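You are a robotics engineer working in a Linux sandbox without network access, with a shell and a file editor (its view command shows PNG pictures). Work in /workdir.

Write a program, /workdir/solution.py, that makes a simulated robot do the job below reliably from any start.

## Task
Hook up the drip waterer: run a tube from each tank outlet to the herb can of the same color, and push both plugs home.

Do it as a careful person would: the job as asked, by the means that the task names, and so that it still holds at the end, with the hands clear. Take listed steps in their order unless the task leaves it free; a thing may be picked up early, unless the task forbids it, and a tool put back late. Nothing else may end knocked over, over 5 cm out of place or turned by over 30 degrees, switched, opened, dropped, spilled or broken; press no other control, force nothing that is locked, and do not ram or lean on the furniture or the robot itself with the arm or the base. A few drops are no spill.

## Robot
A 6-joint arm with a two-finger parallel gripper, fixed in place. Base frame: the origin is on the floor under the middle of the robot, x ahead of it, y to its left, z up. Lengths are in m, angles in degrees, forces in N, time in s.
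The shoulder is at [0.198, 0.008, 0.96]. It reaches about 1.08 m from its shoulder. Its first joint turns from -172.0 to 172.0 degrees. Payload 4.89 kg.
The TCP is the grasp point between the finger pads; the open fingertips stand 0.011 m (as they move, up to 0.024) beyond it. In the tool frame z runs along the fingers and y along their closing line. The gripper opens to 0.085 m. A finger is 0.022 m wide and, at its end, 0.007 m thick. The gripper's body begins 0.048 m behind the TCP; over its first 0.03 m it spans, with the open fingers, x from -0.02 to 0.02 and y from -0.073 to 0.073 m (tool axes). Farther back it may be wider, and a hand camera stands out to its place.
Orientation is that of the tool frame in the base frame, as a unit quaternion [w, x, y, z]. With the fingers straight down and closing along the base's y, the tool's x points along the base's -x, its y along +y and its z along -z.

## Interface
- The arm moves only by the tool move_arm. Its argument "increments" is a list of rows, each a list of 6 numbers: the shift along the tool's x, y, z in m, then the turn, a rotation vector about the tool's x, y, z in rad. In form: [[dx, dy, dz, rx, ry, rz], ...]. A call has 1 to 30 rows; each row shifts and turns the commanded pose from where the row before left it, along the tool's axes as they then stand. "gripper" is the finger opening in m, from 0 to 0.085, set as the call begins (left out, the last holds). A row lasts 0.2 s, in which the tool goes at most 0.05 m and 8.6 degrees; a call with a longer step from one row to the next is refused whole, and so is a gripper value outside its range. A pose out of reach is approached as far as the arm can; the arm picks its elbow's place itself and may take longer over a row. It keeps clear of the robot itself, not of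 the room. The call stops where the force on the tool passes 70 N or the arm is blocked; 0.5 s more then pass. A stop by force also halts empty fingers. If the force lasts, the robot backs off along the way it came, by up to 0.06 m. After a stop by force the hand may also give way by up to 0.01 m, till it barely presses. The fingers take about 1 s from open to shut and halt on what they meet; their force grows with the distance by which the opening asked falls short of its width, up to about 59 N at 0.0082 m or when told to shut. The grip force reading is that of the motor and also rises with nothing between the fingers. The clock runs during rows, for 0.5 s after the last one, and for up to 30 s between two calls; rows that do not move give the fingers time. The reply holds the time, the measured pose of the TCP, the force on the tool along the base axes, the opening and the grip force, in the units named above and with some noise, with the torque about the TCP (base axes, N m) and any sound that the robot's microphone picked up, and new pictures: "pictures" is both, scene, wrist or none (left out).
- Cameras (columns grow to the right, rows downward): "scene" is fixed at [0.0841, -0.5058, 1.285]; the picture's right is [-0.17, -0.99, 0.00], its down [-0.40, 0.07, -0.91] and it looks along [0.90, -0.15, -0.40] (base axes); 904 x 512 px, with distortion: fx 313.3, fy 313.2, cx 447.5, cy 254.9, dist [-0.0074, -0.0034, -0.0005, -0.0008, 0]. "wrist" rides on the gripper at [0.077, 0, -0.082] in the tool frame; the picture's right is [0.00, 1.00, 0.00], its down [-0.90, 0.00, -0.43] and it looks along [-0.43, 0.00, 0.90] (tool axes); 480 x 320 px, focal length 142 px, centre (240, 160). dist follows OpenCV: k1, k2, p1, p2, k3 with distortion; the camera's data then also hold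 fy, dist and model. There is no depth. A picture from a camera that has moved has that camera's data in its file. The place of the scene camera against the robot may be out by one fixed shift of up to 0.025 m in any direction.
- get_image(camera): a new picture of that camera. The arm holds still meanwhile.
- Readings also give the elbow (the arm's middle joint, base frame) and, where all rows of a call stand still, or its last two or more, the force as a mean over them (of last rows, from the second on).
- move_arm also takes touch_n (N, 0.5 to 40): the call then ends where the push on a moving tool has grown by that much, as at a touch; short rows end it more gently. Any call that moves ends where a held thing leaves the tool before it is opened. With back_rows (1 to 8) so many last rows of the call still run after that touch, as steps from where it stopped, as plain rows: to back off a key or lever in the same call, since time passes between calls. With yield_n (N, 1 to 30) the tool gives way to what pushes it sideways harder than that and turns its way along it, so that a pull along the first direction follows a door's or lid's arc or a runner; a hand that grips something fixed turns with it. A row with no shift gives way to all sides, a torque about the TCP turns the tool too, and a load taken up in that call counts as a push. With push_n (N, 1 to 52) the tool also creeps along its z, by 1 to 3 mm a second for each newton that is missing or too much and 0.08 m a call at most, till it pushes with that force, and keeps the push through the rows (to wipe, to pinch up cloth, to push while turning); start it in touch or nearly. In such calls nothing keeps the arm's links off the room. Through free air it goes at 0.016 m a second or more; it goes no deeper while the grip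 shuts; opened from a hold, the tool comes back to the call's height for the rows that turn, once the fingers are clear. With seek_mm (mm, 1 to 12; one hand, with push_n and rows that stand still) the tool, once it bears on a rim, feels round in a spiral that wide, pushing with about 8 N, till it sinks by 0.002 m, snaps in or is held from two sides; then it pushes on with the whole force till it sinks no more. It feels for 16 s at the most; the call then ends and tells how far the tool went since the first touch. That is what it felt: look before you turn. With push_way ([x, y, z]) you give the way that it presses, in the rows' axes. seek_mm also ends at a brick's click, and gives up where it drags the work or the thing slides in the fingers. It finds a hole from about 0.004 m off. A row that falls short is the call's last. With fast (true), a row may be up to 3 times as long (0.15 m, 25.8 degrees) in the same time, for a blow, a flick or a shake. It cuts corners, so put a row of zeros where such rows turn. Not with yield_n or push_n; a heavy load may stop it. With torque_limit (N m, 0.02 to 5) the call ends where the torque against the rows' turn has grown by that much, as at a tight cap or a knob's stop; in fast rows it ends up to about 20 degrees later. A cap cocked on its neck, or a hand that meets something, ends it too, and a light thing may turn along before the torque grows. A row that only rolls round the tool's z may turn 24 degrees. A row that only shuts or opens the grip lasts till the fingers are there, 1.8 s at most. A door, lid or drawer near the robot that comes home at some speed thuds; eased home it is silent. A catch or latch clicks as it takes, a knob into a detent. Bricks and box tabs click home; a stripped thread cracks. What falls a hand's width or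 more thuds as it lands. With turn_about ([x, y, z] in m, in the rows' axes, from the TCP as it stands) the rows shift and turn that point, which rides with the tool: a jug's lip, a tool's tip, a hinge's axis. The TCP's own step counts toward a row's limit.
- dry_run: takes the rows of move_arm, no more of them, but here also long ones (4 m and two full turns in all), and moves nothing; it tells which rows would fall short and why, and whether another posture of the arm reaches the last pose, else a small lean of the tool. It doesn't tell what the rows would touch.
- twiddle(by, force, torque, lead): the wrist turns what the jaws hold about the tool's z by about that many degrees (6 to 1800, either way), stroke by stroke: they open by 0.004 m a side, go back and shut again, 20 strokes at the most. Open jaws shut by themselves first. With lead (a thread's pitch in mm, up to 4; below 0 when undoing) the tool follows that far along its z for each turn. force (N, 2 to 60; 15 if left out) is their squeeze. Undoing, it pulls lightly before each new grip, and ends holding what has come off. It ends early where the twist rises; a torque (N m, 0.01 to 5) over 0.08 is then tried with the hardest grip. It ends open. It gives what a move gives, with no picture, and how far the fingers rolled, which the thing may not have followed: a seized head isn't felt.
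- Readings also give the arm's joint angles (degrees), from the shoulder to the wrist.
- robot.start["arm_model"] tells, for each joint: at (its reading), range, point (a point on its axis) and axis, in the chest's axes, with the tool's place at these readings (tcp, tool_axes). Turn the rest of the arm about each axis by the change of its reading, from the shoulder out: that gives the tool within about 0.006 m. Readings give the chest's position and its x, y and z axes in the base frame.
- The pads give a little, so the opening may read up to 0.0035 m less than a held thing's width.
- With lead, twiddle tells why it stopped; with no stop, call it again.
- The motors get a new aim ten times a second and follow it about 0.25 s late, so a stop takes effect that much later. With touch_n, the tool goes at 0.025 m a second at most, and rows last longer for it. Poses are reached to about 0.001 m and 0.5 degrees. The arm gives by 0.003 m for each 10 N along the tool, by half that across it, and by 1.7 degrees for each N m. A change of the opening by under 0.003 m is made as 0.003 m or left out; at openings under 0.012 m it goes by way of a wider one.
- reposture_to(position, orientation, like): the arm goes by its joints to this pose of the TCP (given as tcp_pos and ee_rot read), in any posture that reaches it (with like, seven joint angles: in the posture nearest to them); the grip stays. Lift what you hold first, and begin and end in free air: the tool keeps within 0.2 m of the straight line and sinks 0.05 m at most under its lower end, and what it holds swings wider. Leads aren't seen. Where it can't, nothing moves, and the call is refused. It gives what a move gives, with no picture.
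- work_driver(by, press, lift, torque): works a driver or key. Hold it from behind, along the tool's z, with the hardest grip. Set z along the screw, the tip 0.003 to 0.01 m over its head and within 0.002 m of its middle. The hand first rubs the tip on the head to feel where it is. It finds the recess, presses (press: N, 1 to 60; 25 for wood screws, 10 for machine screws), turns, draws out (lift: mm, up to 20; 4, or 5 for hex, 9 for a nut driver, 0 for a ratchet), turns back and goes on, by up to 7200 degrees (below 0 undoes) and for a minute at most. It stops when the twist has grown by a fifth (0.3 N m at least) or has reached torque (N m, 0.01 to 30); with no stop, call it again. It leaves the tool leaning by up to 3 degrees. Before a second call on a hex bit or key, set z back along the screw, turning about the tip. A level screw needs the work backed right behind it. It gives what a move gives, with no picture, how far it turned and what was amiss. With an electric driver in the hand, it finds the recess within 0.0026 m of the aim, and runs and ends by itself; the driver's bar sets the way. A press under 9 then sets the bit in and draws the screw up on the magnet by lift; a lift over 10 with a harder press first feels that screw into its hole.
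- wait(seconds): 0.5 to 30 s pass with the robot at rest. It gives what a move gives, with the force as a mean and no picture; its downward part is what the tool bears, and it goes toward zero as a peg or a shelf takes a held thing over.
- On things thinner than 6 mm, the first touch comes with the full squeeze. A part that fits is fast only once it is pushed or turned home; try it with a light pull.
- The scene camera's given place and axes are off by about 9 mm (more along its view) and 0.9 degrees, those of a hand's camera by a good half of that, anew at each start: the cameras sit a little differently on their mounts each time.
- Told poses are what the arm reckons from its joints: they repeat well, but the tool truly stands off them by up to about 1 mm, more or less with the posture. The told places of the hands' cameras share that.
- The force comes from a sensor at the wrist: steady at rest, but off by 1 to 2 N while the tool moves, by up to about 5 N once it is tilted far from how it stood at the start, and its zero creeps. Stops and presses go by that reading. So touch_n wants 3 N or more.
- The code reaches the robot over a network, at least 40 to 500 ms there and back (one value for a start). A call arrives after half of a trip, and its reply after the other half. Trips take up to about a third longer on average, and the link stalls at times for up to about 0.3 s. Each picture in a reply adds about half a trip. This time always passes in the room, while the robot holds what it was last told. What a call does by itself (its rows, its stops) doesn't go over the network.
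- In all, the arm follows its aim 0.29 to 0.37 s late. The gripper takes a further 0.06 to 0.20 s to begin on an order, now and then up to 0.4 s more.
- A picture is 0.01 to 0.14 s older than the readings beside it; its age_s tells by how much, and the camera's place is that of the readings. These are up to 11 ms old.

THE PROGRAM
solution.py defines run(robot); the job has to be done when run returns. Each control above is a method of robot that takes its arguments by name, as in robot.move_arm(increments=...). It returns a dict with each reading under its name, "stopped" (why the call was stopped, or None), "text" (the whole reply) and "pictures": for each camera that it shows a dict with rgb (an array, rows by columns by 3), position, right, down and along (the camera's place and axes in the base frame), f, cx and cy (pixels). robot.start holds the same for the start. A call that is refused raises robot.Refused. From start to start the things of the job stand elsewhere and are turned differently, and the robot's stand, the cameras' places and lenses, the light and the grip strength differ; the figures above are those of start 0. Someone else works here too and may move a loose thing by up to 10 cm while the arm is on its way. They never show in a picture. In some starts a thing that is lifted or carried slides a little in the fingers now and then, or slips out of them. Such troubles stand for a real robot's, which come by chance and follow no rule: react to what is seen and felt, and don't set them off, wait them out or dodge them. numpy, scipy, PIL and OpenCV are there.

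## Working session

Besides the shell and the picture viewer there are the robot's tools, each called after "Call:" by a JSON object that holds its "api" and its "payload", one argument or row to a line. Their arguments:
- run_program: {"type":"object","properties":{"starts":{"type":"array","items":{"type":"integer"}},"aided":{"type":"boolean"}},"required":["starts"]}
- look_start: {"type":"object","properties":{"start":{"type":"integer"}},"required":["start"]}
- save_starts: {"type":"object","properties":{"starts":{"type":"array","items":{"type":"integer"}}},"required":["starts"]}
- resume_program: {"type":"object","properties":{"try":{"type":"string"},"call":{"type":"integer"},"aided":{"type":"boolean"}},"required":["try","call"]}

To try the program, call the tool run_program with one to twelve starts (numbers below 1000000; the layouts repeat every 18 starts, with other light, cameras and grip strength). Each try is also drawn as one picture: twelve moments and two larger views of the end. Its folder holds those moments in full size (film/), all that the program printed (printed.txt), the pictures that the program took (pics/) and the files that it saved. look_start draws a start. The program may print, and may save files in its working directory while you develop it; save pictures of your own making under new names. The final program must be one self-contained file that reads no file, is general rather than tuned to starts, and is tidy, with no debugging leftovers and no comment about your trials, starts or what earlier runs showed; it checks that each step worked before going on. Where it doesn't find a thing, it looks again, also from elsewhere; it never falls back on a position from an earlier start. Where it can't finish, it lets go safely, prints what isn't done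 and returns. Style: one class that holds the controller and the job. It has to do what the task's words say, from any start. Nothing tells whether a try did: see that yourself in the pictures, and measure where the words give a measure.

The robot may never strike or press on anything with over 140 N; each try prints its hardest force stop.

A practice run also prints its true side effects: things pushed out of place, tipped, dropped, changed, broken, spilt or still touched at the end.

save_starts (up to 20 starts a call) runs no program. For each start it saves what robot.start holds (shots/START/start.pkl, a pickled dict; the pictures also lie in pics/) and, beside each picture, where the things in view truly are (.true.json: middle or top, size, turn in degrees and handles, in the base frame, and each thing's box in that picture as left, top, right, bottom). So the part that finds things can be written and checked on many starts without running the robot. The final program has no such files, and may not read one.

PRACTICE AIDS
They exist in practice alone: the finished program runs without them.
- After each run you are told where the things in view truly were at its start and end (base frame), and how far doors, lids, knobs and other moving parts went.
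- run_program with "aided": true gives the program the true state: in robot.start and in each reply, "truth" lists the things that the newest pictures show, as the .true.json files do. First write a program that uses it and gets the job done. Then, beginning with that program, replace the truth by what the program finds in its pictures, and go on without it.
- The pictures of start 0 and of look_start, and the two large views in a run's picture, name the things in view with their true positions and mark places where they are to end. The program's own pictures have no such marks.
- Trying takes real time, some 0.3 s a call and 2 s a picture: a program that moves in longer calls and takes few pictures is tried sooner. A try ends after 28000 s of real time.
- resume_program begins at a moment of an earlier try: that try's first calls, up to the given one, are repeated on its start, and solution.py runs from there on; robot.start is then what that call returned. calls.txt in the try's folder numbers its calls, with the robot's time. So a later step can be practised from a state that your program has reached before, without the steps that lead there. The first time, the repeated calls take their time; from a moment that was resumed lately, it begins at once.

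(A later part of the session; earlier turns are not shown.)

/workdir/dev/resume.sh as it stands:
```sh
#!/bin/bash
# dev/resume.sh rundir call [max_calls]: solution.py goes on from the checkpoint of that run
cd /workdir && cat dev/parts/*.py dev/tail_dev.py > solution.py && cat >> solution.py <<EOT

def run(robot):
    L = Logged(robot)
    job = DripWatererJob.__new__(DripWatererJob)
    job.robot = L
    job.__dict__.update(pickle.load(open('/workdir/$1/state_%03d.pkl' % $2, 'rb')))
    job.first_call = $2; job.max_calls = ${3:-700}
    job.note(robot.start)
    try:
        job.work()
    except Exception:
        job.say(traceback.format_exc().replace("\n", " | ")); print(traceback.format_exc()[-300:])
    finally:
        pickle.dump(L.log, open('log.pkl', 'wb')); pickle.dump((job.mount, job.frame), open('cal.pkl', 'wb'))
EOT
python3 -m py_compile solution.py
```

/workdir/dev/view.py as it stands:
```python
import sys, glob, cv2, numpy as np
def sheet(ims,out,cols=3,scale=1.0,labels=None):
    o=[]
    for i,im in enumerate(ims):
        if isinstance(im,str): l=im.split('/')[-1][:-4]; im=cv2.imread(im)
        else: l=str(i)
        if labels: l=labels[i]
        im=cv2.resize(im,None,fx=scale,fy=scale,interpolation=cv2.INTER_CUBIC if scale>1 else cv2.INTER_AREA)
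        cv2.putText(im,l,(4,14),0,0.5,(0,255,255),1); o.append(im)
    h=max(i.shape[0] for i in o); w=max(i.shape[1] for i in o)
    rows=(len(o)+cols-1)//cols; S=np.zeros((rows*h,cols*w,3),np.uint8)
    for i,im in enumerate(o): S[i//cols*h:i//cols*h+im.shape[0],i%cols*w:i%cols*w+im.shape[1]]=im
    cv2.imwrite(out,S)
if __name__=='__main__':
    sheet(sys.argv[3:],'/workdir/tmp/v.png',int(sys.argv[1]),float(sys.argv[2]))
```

View /workdir/tmp/v1.png

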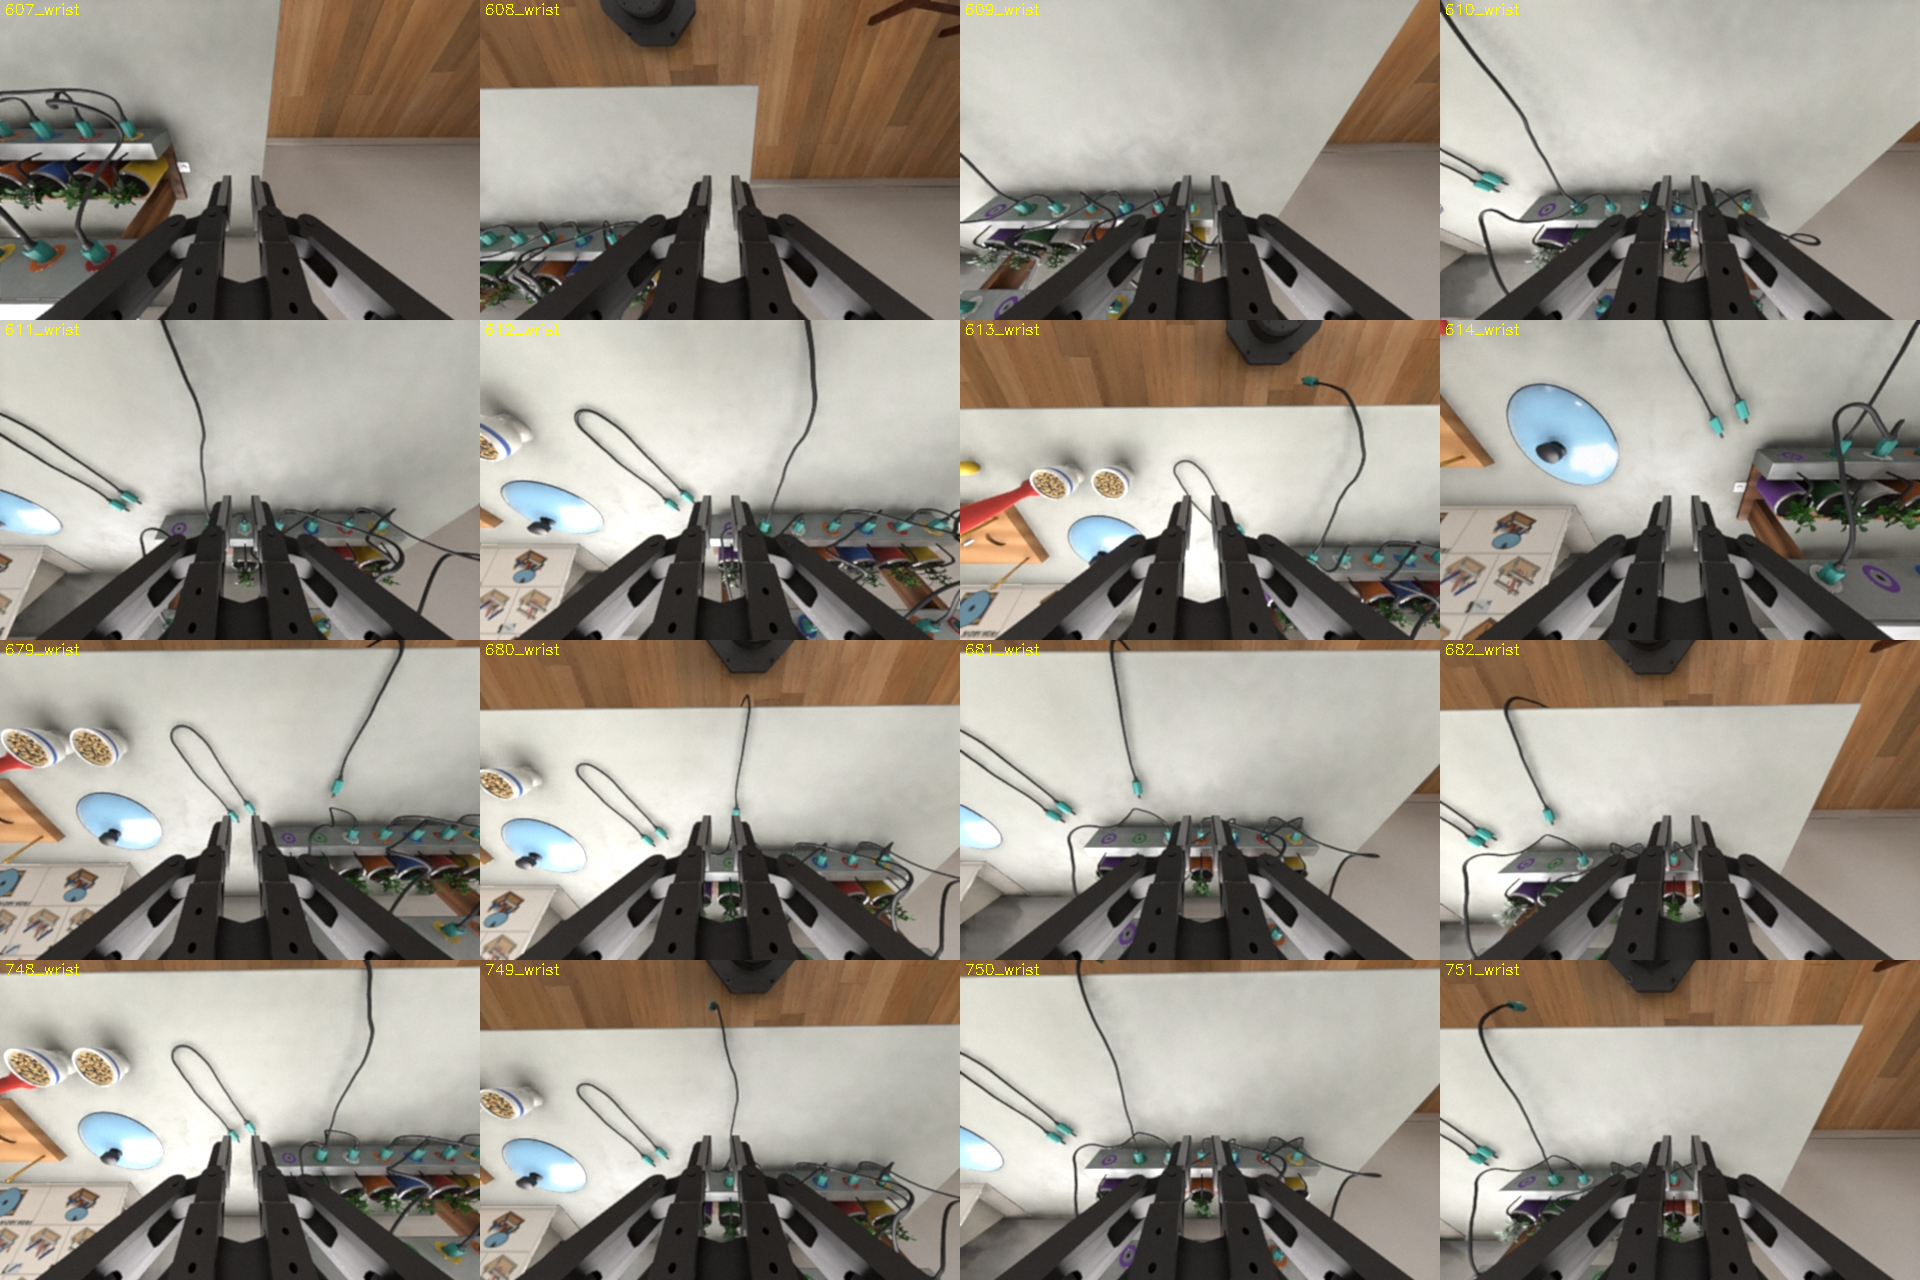

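View /workdir/tmp/v2.png

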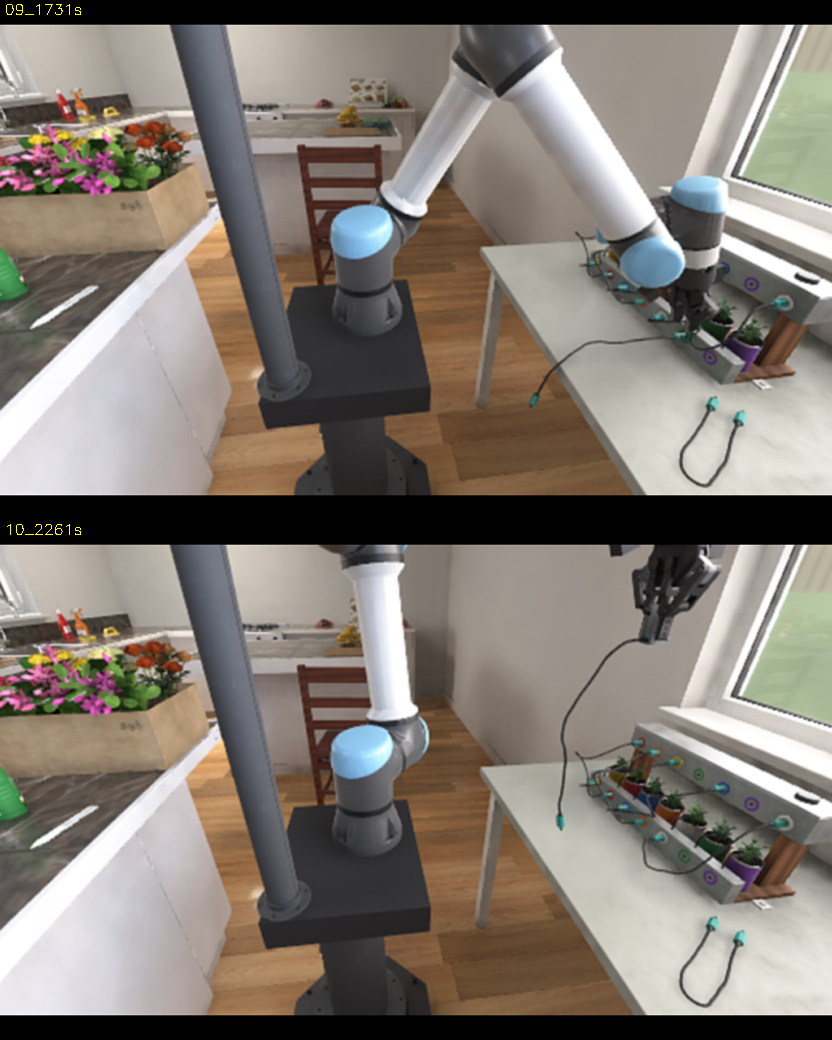

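```bash
cd /workdir && cat dev/build.sh; cat dev/tail_dev.py; ls dev/parts; cat dev/exp.sh dev/rexp.sh; awk '$1>=590 && $1<=640 {printf "%s:%.1f ", $1, $2-p} {p=$2}' runs/047_start1037/calls.txt; echo; awk '$1>=740 && $1<=815 {printf "%s:%.1f ", $1, $2-p} {p=$2}' runs/047_start1037/calls.txt
```

```text
#!/bin/bash
cd /workdir && cat dev/parts/*.py dev/tail_dev.py > dev/job.py && python3 -m py_compile dev/job.py && cp dev/job.py solution.py

    def say(self, *words):
        with np.printoptions(precision=3, suppress=True, linewidth=220):
            words = [round(float(w), 4) if isinstance(w, (float, np.floating)) else w for w in words]
            text = " ".join(str(w) for w in words).replace("np.float64", "").replace("array", "").replace("\n", "")
        print(f"[{len(getattr(self.robot, 'log', [0])) - 1}]", text, file=open("out.txt", "a"))

    def show(self, scene):
        V = scene.views
        w = sum(v.sharp * (self.lay_flat(v, v.open, 0.003) + 1e-3) for v in V) + 1e-9
        im = sum(self.lay_flat(v, v.rgb, 0.003) * (v.sharp * (self.lay_flat(v, v.open, 0.003) + 1e-3))[..., None] for v in V) / w[..., None]
        im = np.uint8(im[..., ::-1]).copy()
        px = lambda p: np.int32(np.round((np.asarray(p)[..., :2] - MAP_FROM) / CELL * 16))[..., ::-1]
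        plugs = ([scene.seated] if scene.seated else []) + list(scene.loose)
        cols = [(0, 255, 0), (255, 0, 0), (0, 255, 255), (255, 0, 255), (255, 255, 0), (0, 128, 255), (255, 255, 255)]
        done = []
        for p in plugs:
            if p.partner is not None and not any(q is p.partner for q in done):
                cv2.polylines(im, [px(p.course)], False, (0, 0, 255) if p is scene.seated else cols[len(done) % 7], 1, cv2.LINE_AA, 4)
                done.append(p)
        for p in scene.loose:
            cv2.line(im, px(p.at), px(p.at + .022 * self.unit(p.turn)), (0, 0, 255) if p.up < 0.008 else (255, 0, 255), 1 if p.partner else 3, cv2.LINE_AA, 4)
        n = len(getattr(self.robot, 'log', [0])) - 1
        scene.picture = im[::-1][25:345, 25:-25].copy()
        if hasattr(self.robot, 'log'):
            cv2.imwrite(f"map_{n:03d}.png", scene.picture)
            self.say("look", len(scene.loose), "costs", np.round([p.cost for p in done]), "doubt", np.round([p.doubt for p in done], 1), "top", np.round([p.course[:, 2].max() for p in done], 3), "under", [(round(t.line[:, 1].mean(), 2), round(o.line[:, 1].mean(), 2)) for t in scene.tubes for o in t.lies_under])

    def checkpoint(self):
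        n = len(self.robot.log) - 1 + getattr(self, 'first_call', 0)
        state = {k: v for k, v in self.__dict__.items() if k not in ('robot', 'first_call')}
        state['strangers'] = [(Rec(at=p.at, turn=p.turn), o) for p, o in self.strangers]
        pickle.dump(state, open(f'state_{n:03d}.pkl', 'wb'))
        if len(self.robot.log) > getattr(self, 'max_calls', 1150): raise LookupError('too many calls')


import pickle, time, traceback


class Logged:
    def __init__(s, robot):
        s.robot = robot; s.start = robot.start; s.Refused = robot.Refused; s.log = [('start', {}, robot.start)]

    def __getattr__(s, name):
        def call(**kw):
            r = getattr(s.robot, name)(**kw); s.log.append((name, kw, r)); return r
        return call


def run(robot):
    L = Logged(robot)
    job = DripWatererJob(L)
    try:
        job.work()
    except Exception:
        job.say(traceback.format_exc().replace("\n", " | ")); print(traceback.format_exc()[-300:])
    finally:
        pickle.dump(L.log, open('log.pkl', 'wb')); pickle.dump((job.mount, job.frame), open('cal.pkl', 'wb'))
00_head.py
10_motion.py
20_camera.py
30_survey.py
40_table.py
50_plan.py
60_act.py
70_job.py
#!/bin/bash
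# dev/exp.sh expfile: solution.py runs experiment(job) from the start
cd /workdir && dev/build.sh && sed -i 's/^        job.work()$/        experiment(job)/' solution.py && cat >> solution.py <<EOT

def plugs_true(job, reply):
    return [job.local(np.array(t['centre'])) for t in reply.get('truth', []) if t['name'] == 'tube plug']
EOT
cat $1 >> solution.py; python3 -m py_compile solution.py
#!/bin/bash
# dev/rexp.sh rundir call expfile: solution.py runs experiment(job) from the checkpoint of that run
cd /workdir && dev/resume.sh $1 $2 && sed -i 's/^        job.work()$/        experiment(job)/' solution.py && cat >> solution.py <<EOT

def plugs_true(job, reply):
    return [job.local(np.array(t['centre'])) for t in reply.get('truth', []) if t['name'] == 'tube plug']
EOT
cat $3 >> solution.py; python3 -m py_compile solution.py
590:2.2 591:2.1 592:2.6 593:7.3 594:1.2 595:4.0 596:2.4 597:7.2 598:1.7 599:1.8 600:2.5 601:1.2 602:4.0 603:2.7 604:1.3 605:2.4 606:1.4 607:1.7 608:1.8 609:1.7 610:2.2 611:1.2 612:1.9 613:2.7 614:2.2 615:3.2 616:1.8 617:2.2 618:2.2 619:2.1 620:2.2 621:2.1 622:1.8 623:1.2 624:2.3 625:2.4 626:2.6 627:2.1 628:2.2 629:2.1 630:2.2 631:2.1 632:2.6 633:7.3 634:1.3 635:4.5 636:7.6 637:1.7 638:1.9 639:2.2 640:2.3 
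740:3.5 741:2.5 742:7.2 743:1.6 744:1.9 745:2.2 746:1.2 747:4.1 748:2.9 749:1.4 750:2.2 751:1.3 752:1.9 753:1.9 754:1.9 755:2.1 756:1.1 757:1.4 758:3.4 759:2.2 760:1.4 761:2.4 762:1.8 763:3.8 764:1.6 765:2.3 766:2.1 767:2.2 768:2.1 769:2.2 770:1.8 771:1.2 772:2.4 773:2.4 774:2.5 775:2.2 776:2.1 777:2.2 778:2.1 779:2.2 780:2.5 781:8.2 782:2.1 783:4.9 784:7.1 785:1.7 786:1.9 787:2.2 788:2.2 789:10.1 790:10.1 791:7.8 792:6.8 793:4.1 794:1.0 795:1.8 796:2.1 797:1.4 798:4.0 799:1.8 800:3.9 801:2.1 802:2.2 803:2.1 804:2.2 805:1.7 806:1.2 807:3.2 808:9.4 809:1.7 810:1.9 811:2.2 812:2.2 813:2.8 814:16.1 815:1.4 
```

```bash
cd /workdir && sed -n 153,167p solution.py; sed -n 219,298p solution.py; sed -n 955,1066p solution.py; sed -n 1197,1262p solution.py
```

```text
    def note(self, reply):
        """Keeps the readings of a reply, and counts the plugs that were heard to snap in or to pop out."""
        w, x, y, z = reply["ee_rot"]
        self.pos = np.array(reply["tcp_pos"], float)
        self.axes = Rotation.from_quat([x, y, z, w]).as_matrix()
        steady = "mean force" in reply and not reply.get("stopped")
        self.force = np.array(reply["mean force" if steady else "force"], float)
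        self.moment = np.array(reply["moment"], float)
        self.gap = reply["finger_gap"]
        self.fell_short = any(name.startswith("out of reach") for name in reply)
        self.snaps += (reply.get("heard") or "").count("snap")
        self.pops += (reply.get("heard") or "").count("pop")
        return reply

    @staticmethod
    def run_rows(self, rows, pictures="none", **options):
        if "gripper" in options:
            self.shut = options["gripper"] == 0
        while True:
            part, rows = rows[:30], rows[30:]
            reply = self.note(self.robot.move_arm(increments=part, pictures="none" if rows else pictures, **options))
            if self.fell_short and not reply["stopped"]:
                reply["stopped"] = "out of reach"
            if reply["stopped"] or not rows:
                return reply

    def rows_through(self, stations, step):
        """The increments that take the tool through these stations, each a place and its axes."""
        rows, pos, axes = [], self.pos, self.axes
        for next_pos, next_axes in stations:
            shift, turn = next_pos - pos, Rotation.from_matrix(axes.T @ next_axes).as_rotvec()
            count = max(1, int(np.ceil(max(np.linalg.norm(shift) / step, np.linalg.norm(turn) / rad(8.4)))))
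            for i in range(count):
                facing = axes @ Rotation.from_rotvec(turn * i / count).as_matrix()
                rows.append((np.r_[facing.T @ shift, turn] / count).tolist())
            pos, axes = next_pos, next_axes
        return rows

    def move(self, pos, axes, step=0.04, rest=0, **options):
        return self.run_rows(self.rows_through([(pos, axes)], step) + [STILL] * rest, **options)

    def swing_toward(self, pos, axes):
        """Turns the arm about its base till it points the way that it does with the tool at this pose."""
        angle = self.posture(pos, axes)[0] - self.posture(self.pos, self.axes)[0]
        turns = Rotation.from_rotvec(np.linspace(0, angle, 11)[1:, None] * UP).as_matrix()
        stations = [(self.arm.base + turn @ (self.pos - self.arm.base), turn @ self.axes) for turn in turns]
        self.run_rows(self.rows_through(stations, 0.04))

    def travel(self, *poses, step=0.03, rest=0, **options):
        """Takes the hand through these poses, gently where it may get caught. self.pose tells where it got to."""
        path = [self.pose]
        for pose in poses:
            change = pose - path[-1]
            count = int(np.ceil(max(np.linalg.norm(change[:3]) / step, np.linalg.norm(change[3:]) / rad(7), 1e-6)))
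            path += [self.within_reach(between, 0) for between in np.linspace(path[-1], pose, count + 1)[1:]]
        stations = [self.tool_at(pose) for pose in path]
        if any(self.depth_in_arcs(pose) > 0 for pose in path):
            options.setdefault("touch_n", 15)
        reply = self.run_rows(self.rows_through(stations[1:], 0.048) + [STILL] * rest, **options)
        self.pose = path[-1]
        if reply["stopped"]:
            nearest = np.argmin([np.linalg.norm(pos - self.pos) + 0.05 * np.linalg.norm(axes - self.axes)
                                 for pos, axes in stations])
            self.pose = path[nearest]
            self.pose = self.true_pose()
        return reply

    def true_pose(self):
        """The commanded pose, shifted to where the hand is measured to be."""
        return self.pose + np.r_[(self.pos - self.tool_at(self.pose)[0]) @ self.waterer_axes(), 0, 0, 0]

    def nudge(self, shift, rows=1, rest=0, **options):
        """Shifts the commanded pose by (ahead, right, up), whatever the load on the hand."""
        row = np.r_[self.axes.T @ self.waterer_axes() @ shift / rows, 0, 0, 0].tolist()
        self.pose = self.pose + np.r_[shift, 0, 0, 0]
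        return self.run_rows([row] * rows + [STILL] * rest, **options)

    def load_since(self, idle):
        return (self.force - idle) @ self.waterer_axes()

    def ease(self, idle, keep=0.0):
        """Gives way to the load on the hand, till no more than this push ahead is left."""
        self.run_rows([STILL] * 2)
        for _ in range(5):
            load = self.load_since(idle)
            load[AHEAD] = min(load[AHEAD] + keep, 0)
            if np.linalg.norm(load) < 3:
                break
            self.nudge(load * GIVE, rows=2, rest=2)
        self.pose = self.true_pose()

    def set_fingers(self, opening, **options):
        return self.run_rows([STILL] * 4, gripper=opening, **options)

    # Cameras

    @staticmethod
    def from_tubes(points, tubes):
        """How far the nearest of these points is from the skin of these tubes, seen from above."""
        return min([cdist(points, tube.line[:, :2]).min() - TUBE_RADIUS for tube in tubes] + [1.0])

    def from_edge(self, at):
        return min(at[AHEAD] - self.table.front, at[RIGHT] - self.table.left, self.table.right - at[RIGHT])

    def setbacks_at(self, at):
        """How often a grip at this place has failed."""
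        return sum(np.linalg.norm(at - place) < 0.012 for place in self.setbacks)

    def hooked_up(self):
        return [can for can, outlet in self.outlet_of.items() if {can, outlet} <= self.filled]

    def arc_spans(self, cans):
        """For each of these cans, between which places (right) its tube runs when it is hooked up."""
        return [np.sort([self.seat(can)[RIGHT], self.seat(self.outlet_of[can])[RIGHT]]) + [-0.06, 0.06] for can in cans]

    def under_arcs(self, right, other):
        """Whether tubes stand out from the waterer anywhere between these two places."""
        return any(low < max(right, other) and high > min(right, other)
                   for low, high in self.arc_spans(self.filled & set(self.outlet_of)))

    def snags_at(self, pose):
        pos, axes = self.tool_at(pose)
        return self.local(pos + SNAGS @ axes.T)

    def depth_in_arcs(self, pose):
        """How deep the fingers or their knuckles reach into the room that the hooked-up tubes take."""
        snags = self.snags_at(pose)
        return max([min(ahead - ARC_FRONT, ARC_TOP - up, right - low, high - right)
                    for low, high in self.arc_spans(self.hooked_up()) for ahead, right, up in snags] + [0.0])

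    def among_arcs(self, at):
        """How deep a place lies where tubes that are hooked up may run low enough to get behind a finger."""
        return max([min(at[AHEAD] + 0.085, 0.11 - abs(at[RIGHT] - self.seat(can)[RIGHT]))
                    for can in self.hooked_up()] + [-1.0])

    # Choosing what to take and where to put it

    def pinch_risk(self, scene, plug):
        """The risk that the fingers meet something else as they come down beside a plug, and their best opening."""
        plugs = [other for other in scene.loose if other is not plug]
        tubes = [tube for tube in scene.tubes if tube is not plug.tube]
        options = []
        for opening in (0.030, 0.026, 0.022):
            ground = self.footprint(plug.at, plug.turn, 0.0105, opening / 2 + FINGER_THICKNESS, (-0.017, 0.008))
            options.append(((0.030 - opening) * 60 + max(0.003 - self.from_plugs(ground, plugs), 0) * 700
                            + 1.5 * (self.from_tubes(ground, tubes) < 0.001), opening))
        risk, opening = min(options)
        return (risk + 2.5 * self.setbacks_at(plug.at) + np.clip(400 * self.among_arcs(plug.at), 0, 8)
                + 3 * (self.from_tubes(plug.at[None], plug.tube.lies_under) < 0.012)), opening

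    def socket_pose(self, socket, tilt, spare=0.015):
        """The hand's pose with a plug home in this socket, rolled as little as the arm's reach allows."""
        for roll in rad([0, -8, 8, -16, 16, -24, 24]):
            pose = np.r_[self.seat(socket), 0, tilt, roll]
            if self.reachable(pose, spare):
                return pose
        return None

    def plan_grip(self, scene, plug, socket):
        """The least risky way to take a plug off the table so that the hand can bring it to the socket."""
        risk, opening = self.pinch_risk(scene, plug)
        risk += 150 * (plug.up - PLUG_RADIUS)
        best = Rec(risk=np.inf)
        for tilt in rad([18, 12, 24, 30, 35]):
            end = self.socket_pose(socket, tilt)
            for roll in rad([0, -6, 6]):
                pose = np.r_[plug.at, plug.up, plug.turn, tilt, roll]
                if end is not None and self.reachable(pose) and (room := self.clearance(pose, opening)) > 0.004:
                    awkward = abs(tilt - rad(18)) * 3 + abs(roll) * 6 + abs(end[ROLL]) * 2
                    cost = risk + awkward + max(0.012 - room, 0) * 100
                    if cost < best.risk:
                        best = Rec(plug=plug, socket=socket, pose=pose, opening=opening, risk=cost)
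                    break
        return best

    def plan_starts(self, scene):
        """The ways to begin the next tube, best first.

        The row of cans fills outward from where it was begun and the tubes keep their order from left to right, so
        that each one's other plug trails where the hand can get at it.
        """
        done = [socket for socket in self.filled if socket < SOCKETS]
        sockets = [s for s in range(SOCKETS) if s not in done and (not done or s + 1 in done or s - 1 in done)]
        options = []
        for socket in sockets:
            target = self.seat(socket)[RIGHT]
            side = np.sign(socket - np.mean(done)) if done else 0
            for plug in scene.loose:
                other = plug.partner or plug
                lag = other.at[RIGHT] - target
                crowding = min(max(0.085 - (lag * side if done else abs(lag)), 0), max(0.22 - abs(lag), 0))
                rest = [p for p in scene.loose if p.tube is not plug.tube]
                on_left = sum(p.at[RIGHT] < (plug.at[RIGHT] + other.at[RIGHT]) / 2 for p in rest) / 2
                out_of_order = abs(on_left - sum(s not in done for s in range(socket)))
                passed = sum((p.at[RIGHT] - target) * (p.at[RIGHT] - plug.at[RIGHT]) < 0 for p in rest)
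                covered = sum(abs(p.at[RIGHT] - target) < 0.05 and p.at[AHEAD] > -0.06 for p in rest)
                outer_plug = (other.at[RIGHT] - plug.at[RIGHT]) * np.sign(lag) < 0
                off_centre = 0 if done else (socket - SOCKETS // 2) ** 2
                cost = (crowding * 40 + out_of_order * 1.2 + passed * 0.6 + covered * 0.8 + outer_plug * 1.5
                        + off_centre * 0.25 + abs(plug.at[RIGHT] - target) * 4 + plug.doubt
                        + 2 * min(len(plug.tube.lies_under), 2))
                options.append((cost, socket, plug))
        starts = []
        for cost, socket, plug in sorted(options, key=lambda option: option[0])[:12]:
            grip = self.plan_grip(scene, plug, socket)
            starts.append(Rec(plug=plug, grip=grip, wish=cost, cost=cost + grip.risk))
        return sorted(starts, key=lambda start: start.cost)
    def plan_pull(self, scene, plugs):
        """How to take one of these plugs, or its tube close behind it, whichever way it lies."""
        options = [Rec(risk=np.inf)]
        for plug in plugs:
            hold = self.plan_hold(scene, plug, 0.012, 0.10)
            hold.risk += 2
            options.append(hold)
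            risk, opening = self.pinch_risk(scene, plug)
            for flipped in (False, True):
                for tilt in rad([0, 15]):
                    turn = self.wrap(plug.turn + np.pi * flipped)
                    pose = np.r_[plug.at, max(plug.up - 0.003, PLUG_RADIUS), turn, tilt, 0]
                    if self.reachable(pose) and (room := self.clearance(pose, opening)) > 0.004:
                        options.append(Rec(plug=plug, pose=pose, flipped=flipped, opening=opening, behind=0.0,
                                           risk=risk + tilt + 0.3 * abs(pose[TURN]) + max(0.012 - room, 0) * 100
                                           + max(plug.at[AHEAD] + 0.12, 0) * 10))
        return min(options, key=lambda option: option.risk)

    def plan_lane(self, tubes, flipped, behind):
        """The hand's poses as it draws a hanging tube down along the aisle, plug first and clear of these tubes.

        The tube springs together and rolls its plugs to one side, so the lane keeps as far from the edge as it can.
        """
        points = np.concatenate([tube.line[:, :2] for tube in tubes] + [np.empty((0, 2))])
        spans = self.arc_spans(self.hooked_up())
        size = 1 - behind / TUBE_LENGTH
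        options = []
        for heading in rad([-100, -90, -80, 80, 90, 100]):
            along, turn = self.unit(heading), self.wrap(heading + np.pi * flipped)
            for end in np.mgrid[-0.16:-0.07:0.02, -0.34:0.39:0.02].reshape(2, -1).T:
                lane = end - np.linspace(0.37, 0, 10)[:, None] * along
                poses = [np.r_[end - (behind + 0.3 * size * left) * along, 0.04 + size * up, turn, 0, 0]
                         for left, up in ((1, 0.38), (1, 0.31), (0.7, 0.27), (0.4, 0.2), (0.15, 0.1), (0, 0))]
                near_edge = sum(max(self.table.front + 0.19 - at[AHEAD], 0) + 2 * max(0.06 - self.from_edge(at), 0)
                                for at in (lane[0], end))
                in_arcs = max([min(ahead + 0.01 - ARC_FRONT, right + 0.02 - low, high + 0.02 - right)
                               for ahead, right in lane for low, high in spans] + [0])
                crowding = np.clip((0.12 - cdist(points, lane).min(1)) / 0.08, 0, 1).sum() / 50
                too_far = not (self.reachable(poses[0], 0.03) and self.reachable(poses[-1], 0.03))
                cost = near_edge * 40 + in_arcs * 150 + self.depth_in_arcs(poses[-1]) * 20 + crowding + too_far * 20
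                options.append(Rec(cost=cost + 30 * max(lane[0, AHEAD] + 0.08, 0), poses=poses))
        best = min(options, key=lambda option: option.cost)
        return [self.within_reach(pose) for pose in best.poses]

    # Handling plugs and tubes

    def back_out(self, line):
        """Backs the hand out level from among the arcs, to behind this line; tells whether none held it back."""
        snags = self.snags_at(self.pose)
        way = snags[:, AHEAD].max() - line
        if way < 0.001 or snags[:, HEIGHT].min() > ARC_TOP or not self.hooked_up():
            return True
        reply = self.travel(self.changed(self.pose, ahead=self.pose[AHEAD] - way), step=0.01, touch_n=7)
        return self.fell_short or not reply["stopped"]

    def unhook(self, attempt):
        """Feels where a tube holds the hand back. A finger steps over it; a knuckle turns its way and dips under it."""
        force, moment = self.force, self.moment
        self.travel(self.changed(self.pose, ahead=self.pose[AHEAD] + 0.015), step=0.01, rest=5, touch_n=12)
        misfit = np.linalg.norm(np.cross(SNAGS @ self.axes.T, force - self.force) - (moment - self.moment), axis=1)
        snag = np.argsort(misfit)[int(attempt % 4 == 3)]
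        side = np.sign(SNAGS[snag, 1])
        if not side:
            self.travel(self.changed(self.pose, up=self.pose[HEIGHT] + 0.025), step=0.01, touch_n=12)
            return
        turn = np.clip(self.pose[TURN] + self.wrap(side * rad(75) - self.pose[TURN]), *self.turn_range(self.pose))
```

```bash
cd /workdir && P=runs/047_start1037/pics; python3 dev/view.py 4 1.0 $(for n in 567 568 569 570 571 575 582 600 715 716 717 718 719 832 833 834); do echo $P/${n}_wrist.png; done) 2>/dev/null || python3 dev/view.py 4 1.0 $(for n in 567 568 569 570 571 575 582 600 715 716 717 718 719 832 833 834; do echo $P/${n}_wrist.png; done)
```

```text
bash: syntax error near unexpected token `)'
bash: `cd /workdir && P=runs/047_start1037/pics; python3 dev/view.py 4 1.0 $(for n in 567 568 569 570 571 575 582 600 715 716 717 718 719 832 833 834); do echo $P/${n}_wrist.png; done) 2>/dev/null || python3 dev/view.py 4 1.0 $(for n in 567 568 569 570 571 575 582 600 715 716 717 718 719 832 833 834; do echo $P/${n}_wrist.png; done)'
```

```bash
cd /workdir && P=runs/047_start1037/pics; python3 dev/view.py 4 1.0 $(for n in 567 568 569 570 571 575 582 600 715 716 717 718 719 832 833 834; do echo $P/${n}_wrist.png; done); diff -rq dev/parts keep/parts_v9; dev/build.sh && grep -c "self.say" solution.py; cat dev/log.py; cat dev/final.py
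```

```text
36

import pickle, time
class Logged:
    def __init__(s, robot):
        s.robot = robot; s.start = robot.start; s.Refused = robot.Refused; s.log = [('start', {}, robot.start)]
    def __getattr__(s, name):
        def call(**kw):
            r = getattr(s.robot, name)(**kw); s.log.append((name, kw, r)); return r
        return call
    def dump(s):
        pickle.dump(s.log, open('log.pkl', 'wb'))
# builds the clean solution from dev/parts
import glob, re, sys, ast
s = "".join(open(f).read() for f in sorted(glob.glob('/workdir/dev/parts/*.py')))
s = "\n".join(l for l in s.split("\n") if not re.match(r"\s*self\.(say|show|checkpoint)\(", l))
for old, new in (("                plugs[one].cost = routes[i, j][0]\n", ""),
                 ("(self.frame is not None or self.survey())", "self.survey()"),
                 ("        scene = Rec(loose=loose, seated=seated, tubes=tubes, dark=dark, views=views)\n        return scene\n",
                  "        return Rec(loose=loose, seated=seated, tubes=tubes, dark=dark, views=views)\n")):
    assert s.count(old) == 1, old
    s = s.replace(old, new)
s = s.rstrip("\n") + "\n\n\ndef run(robot):\n    DripWatererJob(robot).work()\n"
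ast.parse(s)
open(sys.argv[1] if len(sys.argv) > 1 else '/workdir/solution.py', 'w').write(s)
```

View /workdir/tmp/v.png

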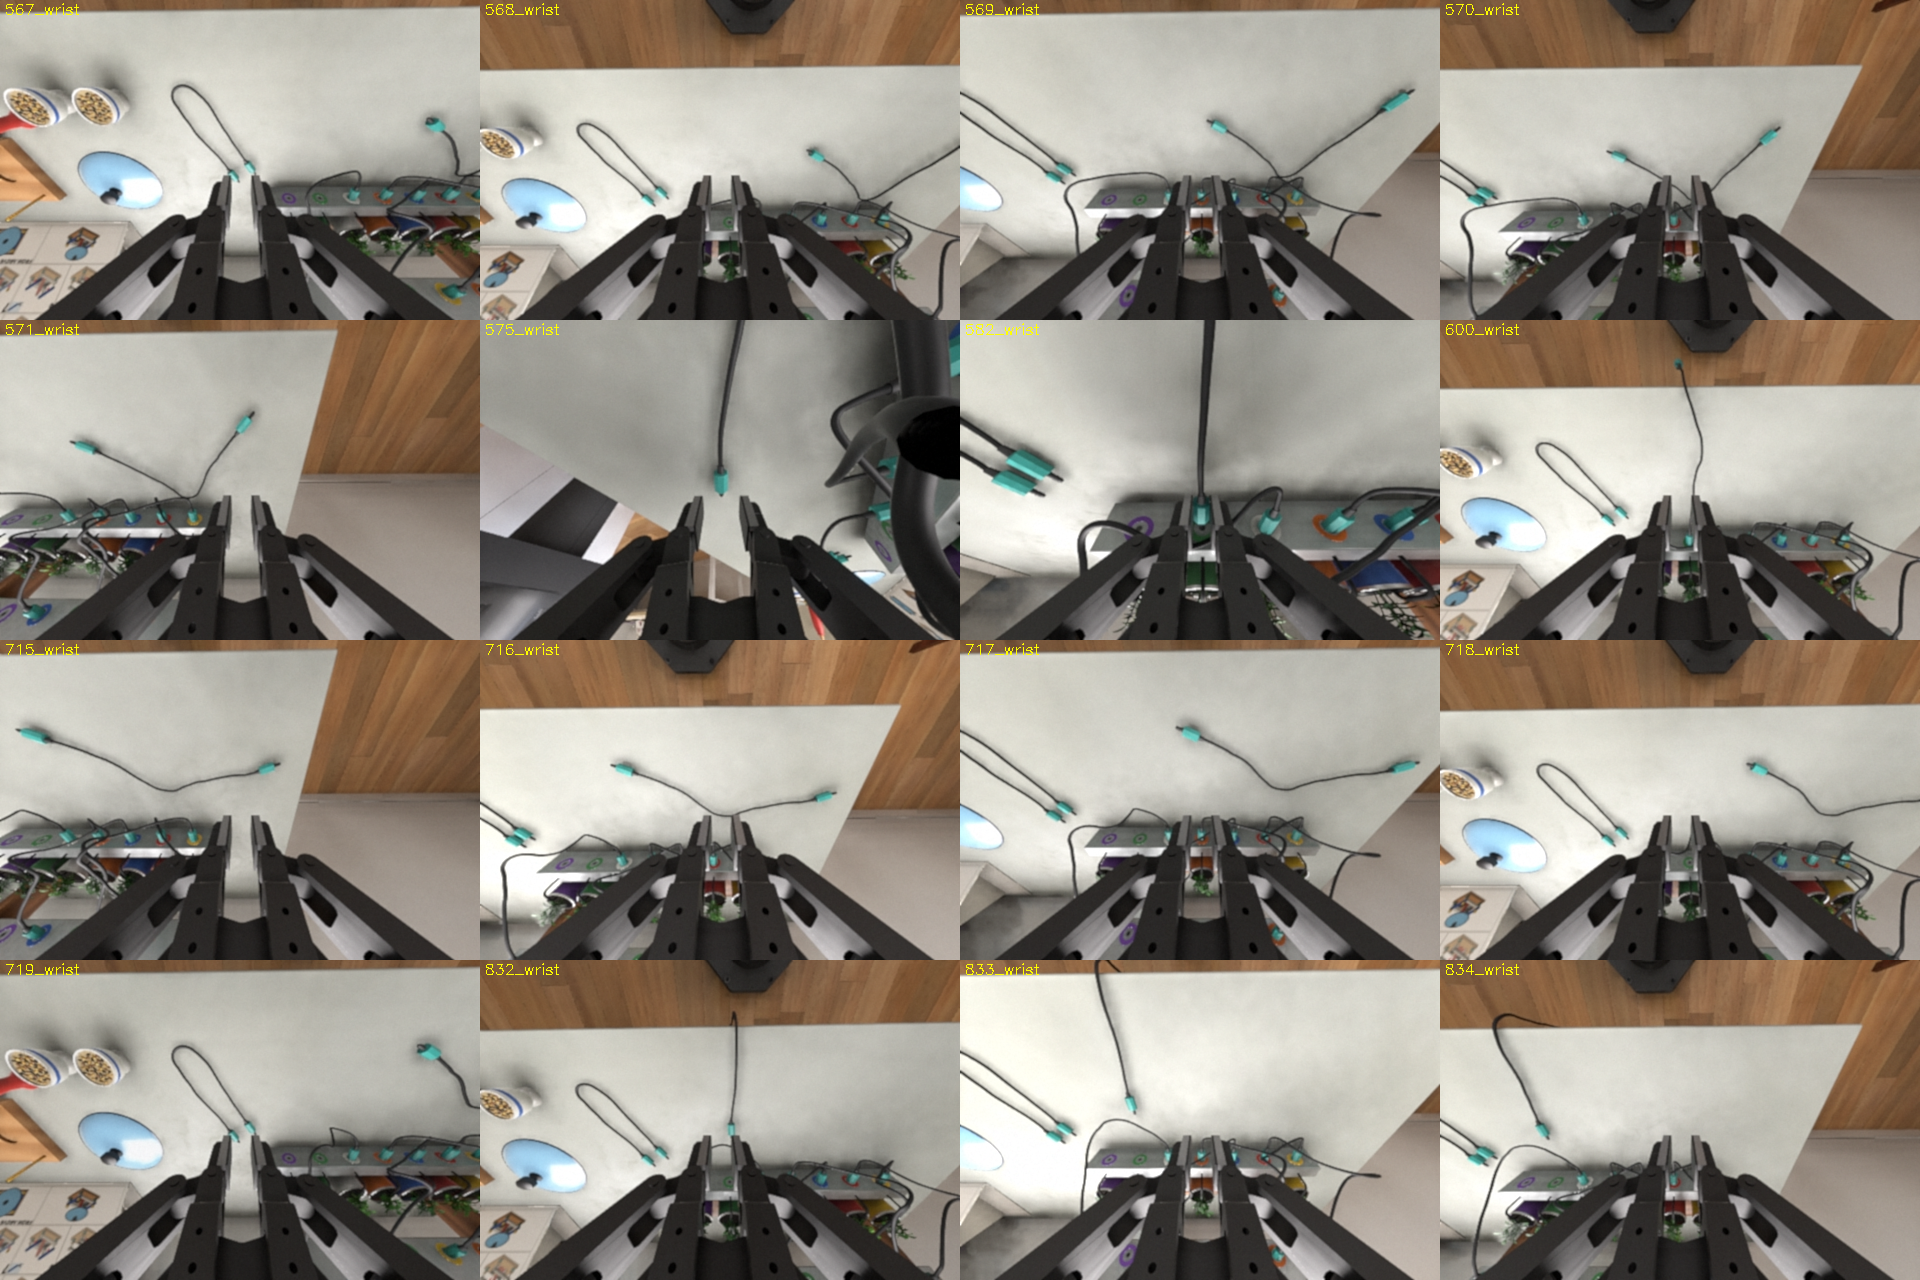

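Call:
{"api": "run_program", "payload": {
  "starts": [1037],
  "aided": true
}}

```text
start 1037: the program ran to its end; ended at 1869 s after 657 calls; force stops 0; side effects: none; picture: runs/048_start1037/film.png
truly, at the start (base frame, m): drip tube middle [0.659, 0.286, 0.743]; tube plug middle [0.743, 0.353, 0.747], turned -62.0 degrees; tube plug middle [0.762, 0.317, 0.747], turned -62.0 degrees; drip tube middle [0.583, 0.174, 0.743]; tube plug middle [0.687, 0.201, 0.747], turned -86.0 degrees; tube plug middle [0.69, 0.162, 0.747], turned -86.0 degrees; drip tube middle [0.566, 0.093, 0.743]; tube plug middle [0.672, 0.112, 0.747], turned -91.0 degrees; tube plug middle [0.671, 0.072, 0.747], turned -91.0 degrees; drip tube middle [0.597, -0.029, 0.743]; tube plug middle [0.701, 0.0, 0.747], turned -85.0 degrees; tube plug middle [0.704, -0.04, 0.747], turned -85.0 degrees; drip tube middle [0.565, -0.095, 0.743]; tube plug middle [0.671, -0.084, 0.747], turned -94.0 degrees; tube plug middle [0.668, -0.124, 0.747], turned -94.0 degrees; drip tube middle [0.574, -0.179, 0.743]
truly, at the end (base frame, m): drip tube middle [0.693, 0.106, 0.842]; tube plug middle [0.82, 0.059, 0.898], turned -90.0 degrees; tube plug middle [0.72, 0.187, 0.774], turned -89.0 degrees; drip tube middle [0.701, 0.186, 0.84]; tube plug middle [0.82, 0.187, 0.898], turned -90.0 degrees; tube plug middle [0.72, 0.123, 0.774], turned -90.0 degrees; drip tube middle [0.711, -0.022, 0.836]; tube plug middle [0.82, -0.069, 0.898], turned -91.0 degrees; tube plug middle [0.72, 0.059, 0.774], turned -89.0 degrees; drip tube middle [0.711, -0.167, 0.831]; tube plug middle [0.82, -0.197, 0.898], turned 90.0 degrees; tube plug middle [0.72, -0.069, 0.774], turned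 91.0 degrees; drip tube middle [0.691, 0.075, 0.844]; tube plug middle [0.72, -0.005, 0.774], turned -91.0 degrees; tube plug middle [0.82, 0.123, 0.898], turned -90.0 degrees; drip tube middle [0.693, -0.051, 0.842]
All tubes are hooked up.
```

```bash
cd /workdir && cp keep/final_v9.py solution.py; ls runs/048_start1037 | tr '\n' ' '; echo; grep -v "^\[[0-9]*\] *$" runs/048_start1037/out.txt | cut -c1-210 | sed -n '1,400p' | grep -v "push\|ease\|line up" | tail -75; awk '$1>=495 && $1<=592 {printf "%s:%.1f ", $1, $2-p} {p=$2}' runs/047_start1037/calls.txt; sed -n 74,93p solution.py
```

```text
cal.pkl calls.txt film film.png log.pkl map_022.png map_052.png map_062.png map_105.png map_138.png map_149.png map_175.png map_186.png map_216.png map_227.png map_273.png map_284.png map_292.png map_325.png map_356.png map_367.png map_375.png map_386.png map_411.png map_444.png map_454.png map_464.png map_474.png map_494.png map_523.png map_554.png map_595.png map_625.png out.txt pics printed.txt solution.py state_013.pkl state_044.pkl state_096.pkl state_128.pkl state_166.pkl state_206.pkl state_265.pkl state_316.pkl state_348.pkl state_402.pkl state_435.pkl state_446.pkl state_456.pkl state_466.pkl state_485.pkl state_515.pkl state_545.pkl state_587.pkl state_616.pkl state_649.pkl 
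[292] START 3 3.7193 under 0
[292] pick [-0.058  0.079] 0.0075 [ 5.481 18.     0.   ] 0.03 0.0
[297]  gap 0.0149 [ 0.48 -0.93  0.39]
[301]  before 3 0.0149 0.8334 0.0 -0.4
[304]   seek  it sank and bears again, or is held from  [-3.186 -0.036  1.746] [0.0044, -0.0005, 0.0012]
[325] look 7 costs [25. 22. 20. 36.] doubt [0. 0. 0. 0.] top [0.032 0.006 0.006 0.008] under [((-0.03), (0.02)), ((-0.03), (0.02))]
[325] FINISH 3 [-0.129  0.13 ] 0.0017 under 0
[325] pick [-0.129  0.13 ] 0.0075 [54. 18.  0.] 0.03 0.0
[330]  gap 0.0149 [ 0.04 -0.86  0.65]
[334]  before 8 0.0149 0.8991 0.0 0.4
[337]   seek  it sank and bears again, or is held from  [-3.66  -0.599  1.156] [0.0044, -0.0002, 0.0013]
[356] look 5 costs [22. 21.] doubt [0. 0.] top [0.006 0.007] under [((-0.03), (-0.04))]
[367] look 5 costs [19. 18.] doubt [0. 0.] top [0.007 0.006] under [((-0.03), (-0.03))]
[375] look 5 costs [21. 21.] doubt [0. 0.] top [0.006 0.007] under [((-0.03), (-0.04))]
[386] look 5 costs [19. 17.] doubt [0. 0.] top [0.007 0.007] under [((-0.03), (-0.03)), ((-0.03), (-0.03))]
[386] PULL [-0.028 -0.057] 0.062 3.8702
[386] hold [-0.082 -0.037  0.007 -0.314  0.     0.   ] 0.062 3.8702 0.018
[391]  gap 0.0037
[394] lane [-0.14  -0.032] [-0.14  -0.278] 3.939
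[411] look 6 costs [32. 21. 21.] doubt [0. 0. 0.] top [0.01  0.006 0.007] under []
[411] START 4 0.4051 under 0
[411] pick [-0.17  -0.037] 0.0075 [123.851  18.      0.   ] 0.03 0.0
[416]  gap 0.0149 [-0.28 -0.08  0.38]
[420]  before 4 0.0149 0.9126 -2.0 1.2
[423]   seek  it sank and bears again, or is held from  [-4.105 -1.117  1.646] [0.0043, 0.0007, 0.0014]
[444] look 5 costs [33. 22. 21.] doubt [0. 0. 0.] top [0.037 0.006 0.006] under []
[444] FINISH 4 [-0.306 -0.128] 0.0021 under 0
[444] pick [-0.306 -0.128] 0.0075 [-142.379   18.       0.   ] 0.03 0.0
[446] FAILED to take the plug
[454] look 5 costs [32. 23. 22.] doubt [0. 0. 0.] top [0.038 0.007 0.006] under []
[454] FINISH 4 [-0.306 -0.128] 0.0017 under 0
[454] pick [-0.306 -0.128] 0.0075 [-142.211   18.       0.   ] 0.03 2.5
[456] FAILED to take the plug
[464] look 5 costs [32. 21. 21.] doubt [0. 0. 0.] top [0.038 0.006 0.007] under []
[464] FINISH 4 [-0.306 -0.128] 0.0017 under 0
[464] pick [-0.306 -0.128] 0.0075 [-143.393   18.       0.   ] 0.03 5.0
[466] FAILED to take the plug
[474] look 5 costs [32. 22. 21.] doubt [0. 0. 0.] top [0.038 0.006 0.007] under []
[474] FINISH 4 [-0.307 -0.128] 0.0019 under 0
[474]  risk 7.5
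[474] drag  [-0.307 -0.128] -142.9023 [-0.123  0.102  0.023 -1.464] 5.0626
[474] hold [-0.27  -0.101  0.007  0.603  0.     0.   ] 0.042 0.5548 0.018
[479]  gap 0.0028
[494] look 5 costs [30. 20. 25.] doubt [0. 0. 0.] top [0.036 0.007 0.006] under [((0.18), (0.05))]
[494] FINISH 4 [-0.109  0.15 ] 0.0013 under 0
[494] pick [-0.109  0.15 ] 0.0075 [65.584 18.     0.   ] 0.03 1.5
[499]  gap 0.0149 [ 0.08 -1.42  0.38]
[503]  before 13 0.0149 0.9102 -4.0 -0.8
[506]   seek  it sank and bears again, or is held from  [-5.65  -1.208  0.756] [0.0017, 0.0004, 0.0003]
[523] look 4 costs [20. 26.] doubt [0. 0.] top [0.007 0.007] under []
[523] START 5 3.2795 under 0
[523] pick [-0.03   0.167] 0.0075 [-2.863 18.     0.   ] 0.03 2.6491
[528]  gap 0.0149 [-0.22 -1.3  -0.73]
[532]  before 5 0.0149 0.9335 2.0 -0.8
[537]   seek  [-1.223 -1.103  0.546] [0.0041, -0.0003, 0.0004]
[554] look 3 costs [37. 20.] doubt [0. 0.] top [0.034 0.007] under []
[554] FINISH 5 [-0.079  0.229] 0.0044 under 0
[554] pick [-0.079  0.229] 0.0075 [41.85 18.    0.  ] 0.03 0.0
[559]  gap 0.0149 [ 0.21 -0.85  0.26]
[563]  before 10 0.0149 0.9047 -2.0 0.8
[566]   seek  it sank and bears again, or is held from  [-4.896 -0.962  2.256] [0.003, 0.0002, 0.0021]
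[578]   regrip 0.0149
[595] look 2 costs [20.] doubt [0.] top [0.007] under []
[595] START 6 0.3235 under 0
[595] pick [-0.06   0.273] 0.0075 [-30.  18.   0.] 0.03 0.0
[600]  gap 0.0149 [-0.46 -0.95 -0.51]
[604]  before 6 0.0149 0.9083 -2.0 1.6
[607]   seek  it sank and bears again, or is held from  [-3.639  0.117  0.846] [0.0041, -0.0009, 0.001]
[625] look 1 costs [28.] doubt [0.] top [0.035] under []
[625] FINISH 6 [-0.104  0.307] 0.001 under 0
[625] pick [-0.104  0.307] 0.0075 [54. 18.  0.] 0.03 0.0
[630]  gap 0.0149 [ 0.04 -0.48  0.09]
[634]  before 12 0.0149 0.8959 -4.0 0.8
[637]   seek  it sank and bears again, or is held from  [-3.231 -0.329  0.956] [0.0042, -0.0008, 0.001]
[656] SEATS [ 1.642  1.437 -0.205  1.437 -0.274 -0.41   0.     3.521  2.35   2.948  0.39   0.882  0.882  0.   ] [0.843 0.87  0.904 0.866 0.88  0.897 0.861 0.839 0.853 0.855 0.895 0.901 0.873 0.889]
495:1.6 496:1.6 497:1.7 498:1.6 499:1.7 500:1.6 501:1.2 502:1.7 503:1.6 504:1.6 505:2.3 506:2.2 507:3.1 508:1.8 509:2.2 510:2.1 511:2.1 512:2.2 513:1.8 514:1.2 515:6.0 516:5.9 517:1.7 518:1.9 519:2.2 520:2.3 521:2.0 522:17.5 523:1.4 524:1.8 525:10.5 526:1.3 527:1.6 528:1.7 529:1.6 530:1.3 531:1.6 532:1.6 533:1.6 534:1.7 535:2.0 536:2.3 537:6.7 538:1.6 539:2.2 540:2.2 541:2.1 542:2.2 543:2.2 544:1.7 545:1.2 546:2.4 547:2.5 548:2.5 549:2.2 550:2.1 551:2.2 552:2.1 553:2.2 554:2.5 555:7.3 556:1.3 557:3.2 558:1.7 559:2.1 560:2.2 561:2.1 562:2.2 563:1.7 564:1.2 565:2.4 566:2.4 567:2.6 568:2.1 569:2.1 570:2.2 571:2.1 572:2.2 573:2.5 574:7.4 575:1.2 576:3.1 577:1.7 578:2.1 579:2.2 580:2.1 581:2.1 582:1.8 583:1.2 584:2.4 585:2.4 586:2.5 587:2.2 588:2.1 589:2.2 590:2.2 591:2.1 592:2.6     def __init__(self, robot):
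        self.robot = robot
        self.mount = np.zeros(6)
        self.frame = self.table = None
        self.outlet_of = {}
        self.filled = set()
        self.pose = None
        self.strangers = []
        self.flanks = {-1, 1}
        self.in_vain = 0
        self.last_can = None
        self.setbacks = []
        self.snaps = self.pops = 0
        self.puzzled = self.shut = False
        self.note(robot.start)
        self.arm = self.measure_arm(robot.start)

    # Geometry

    @staticmethod
```

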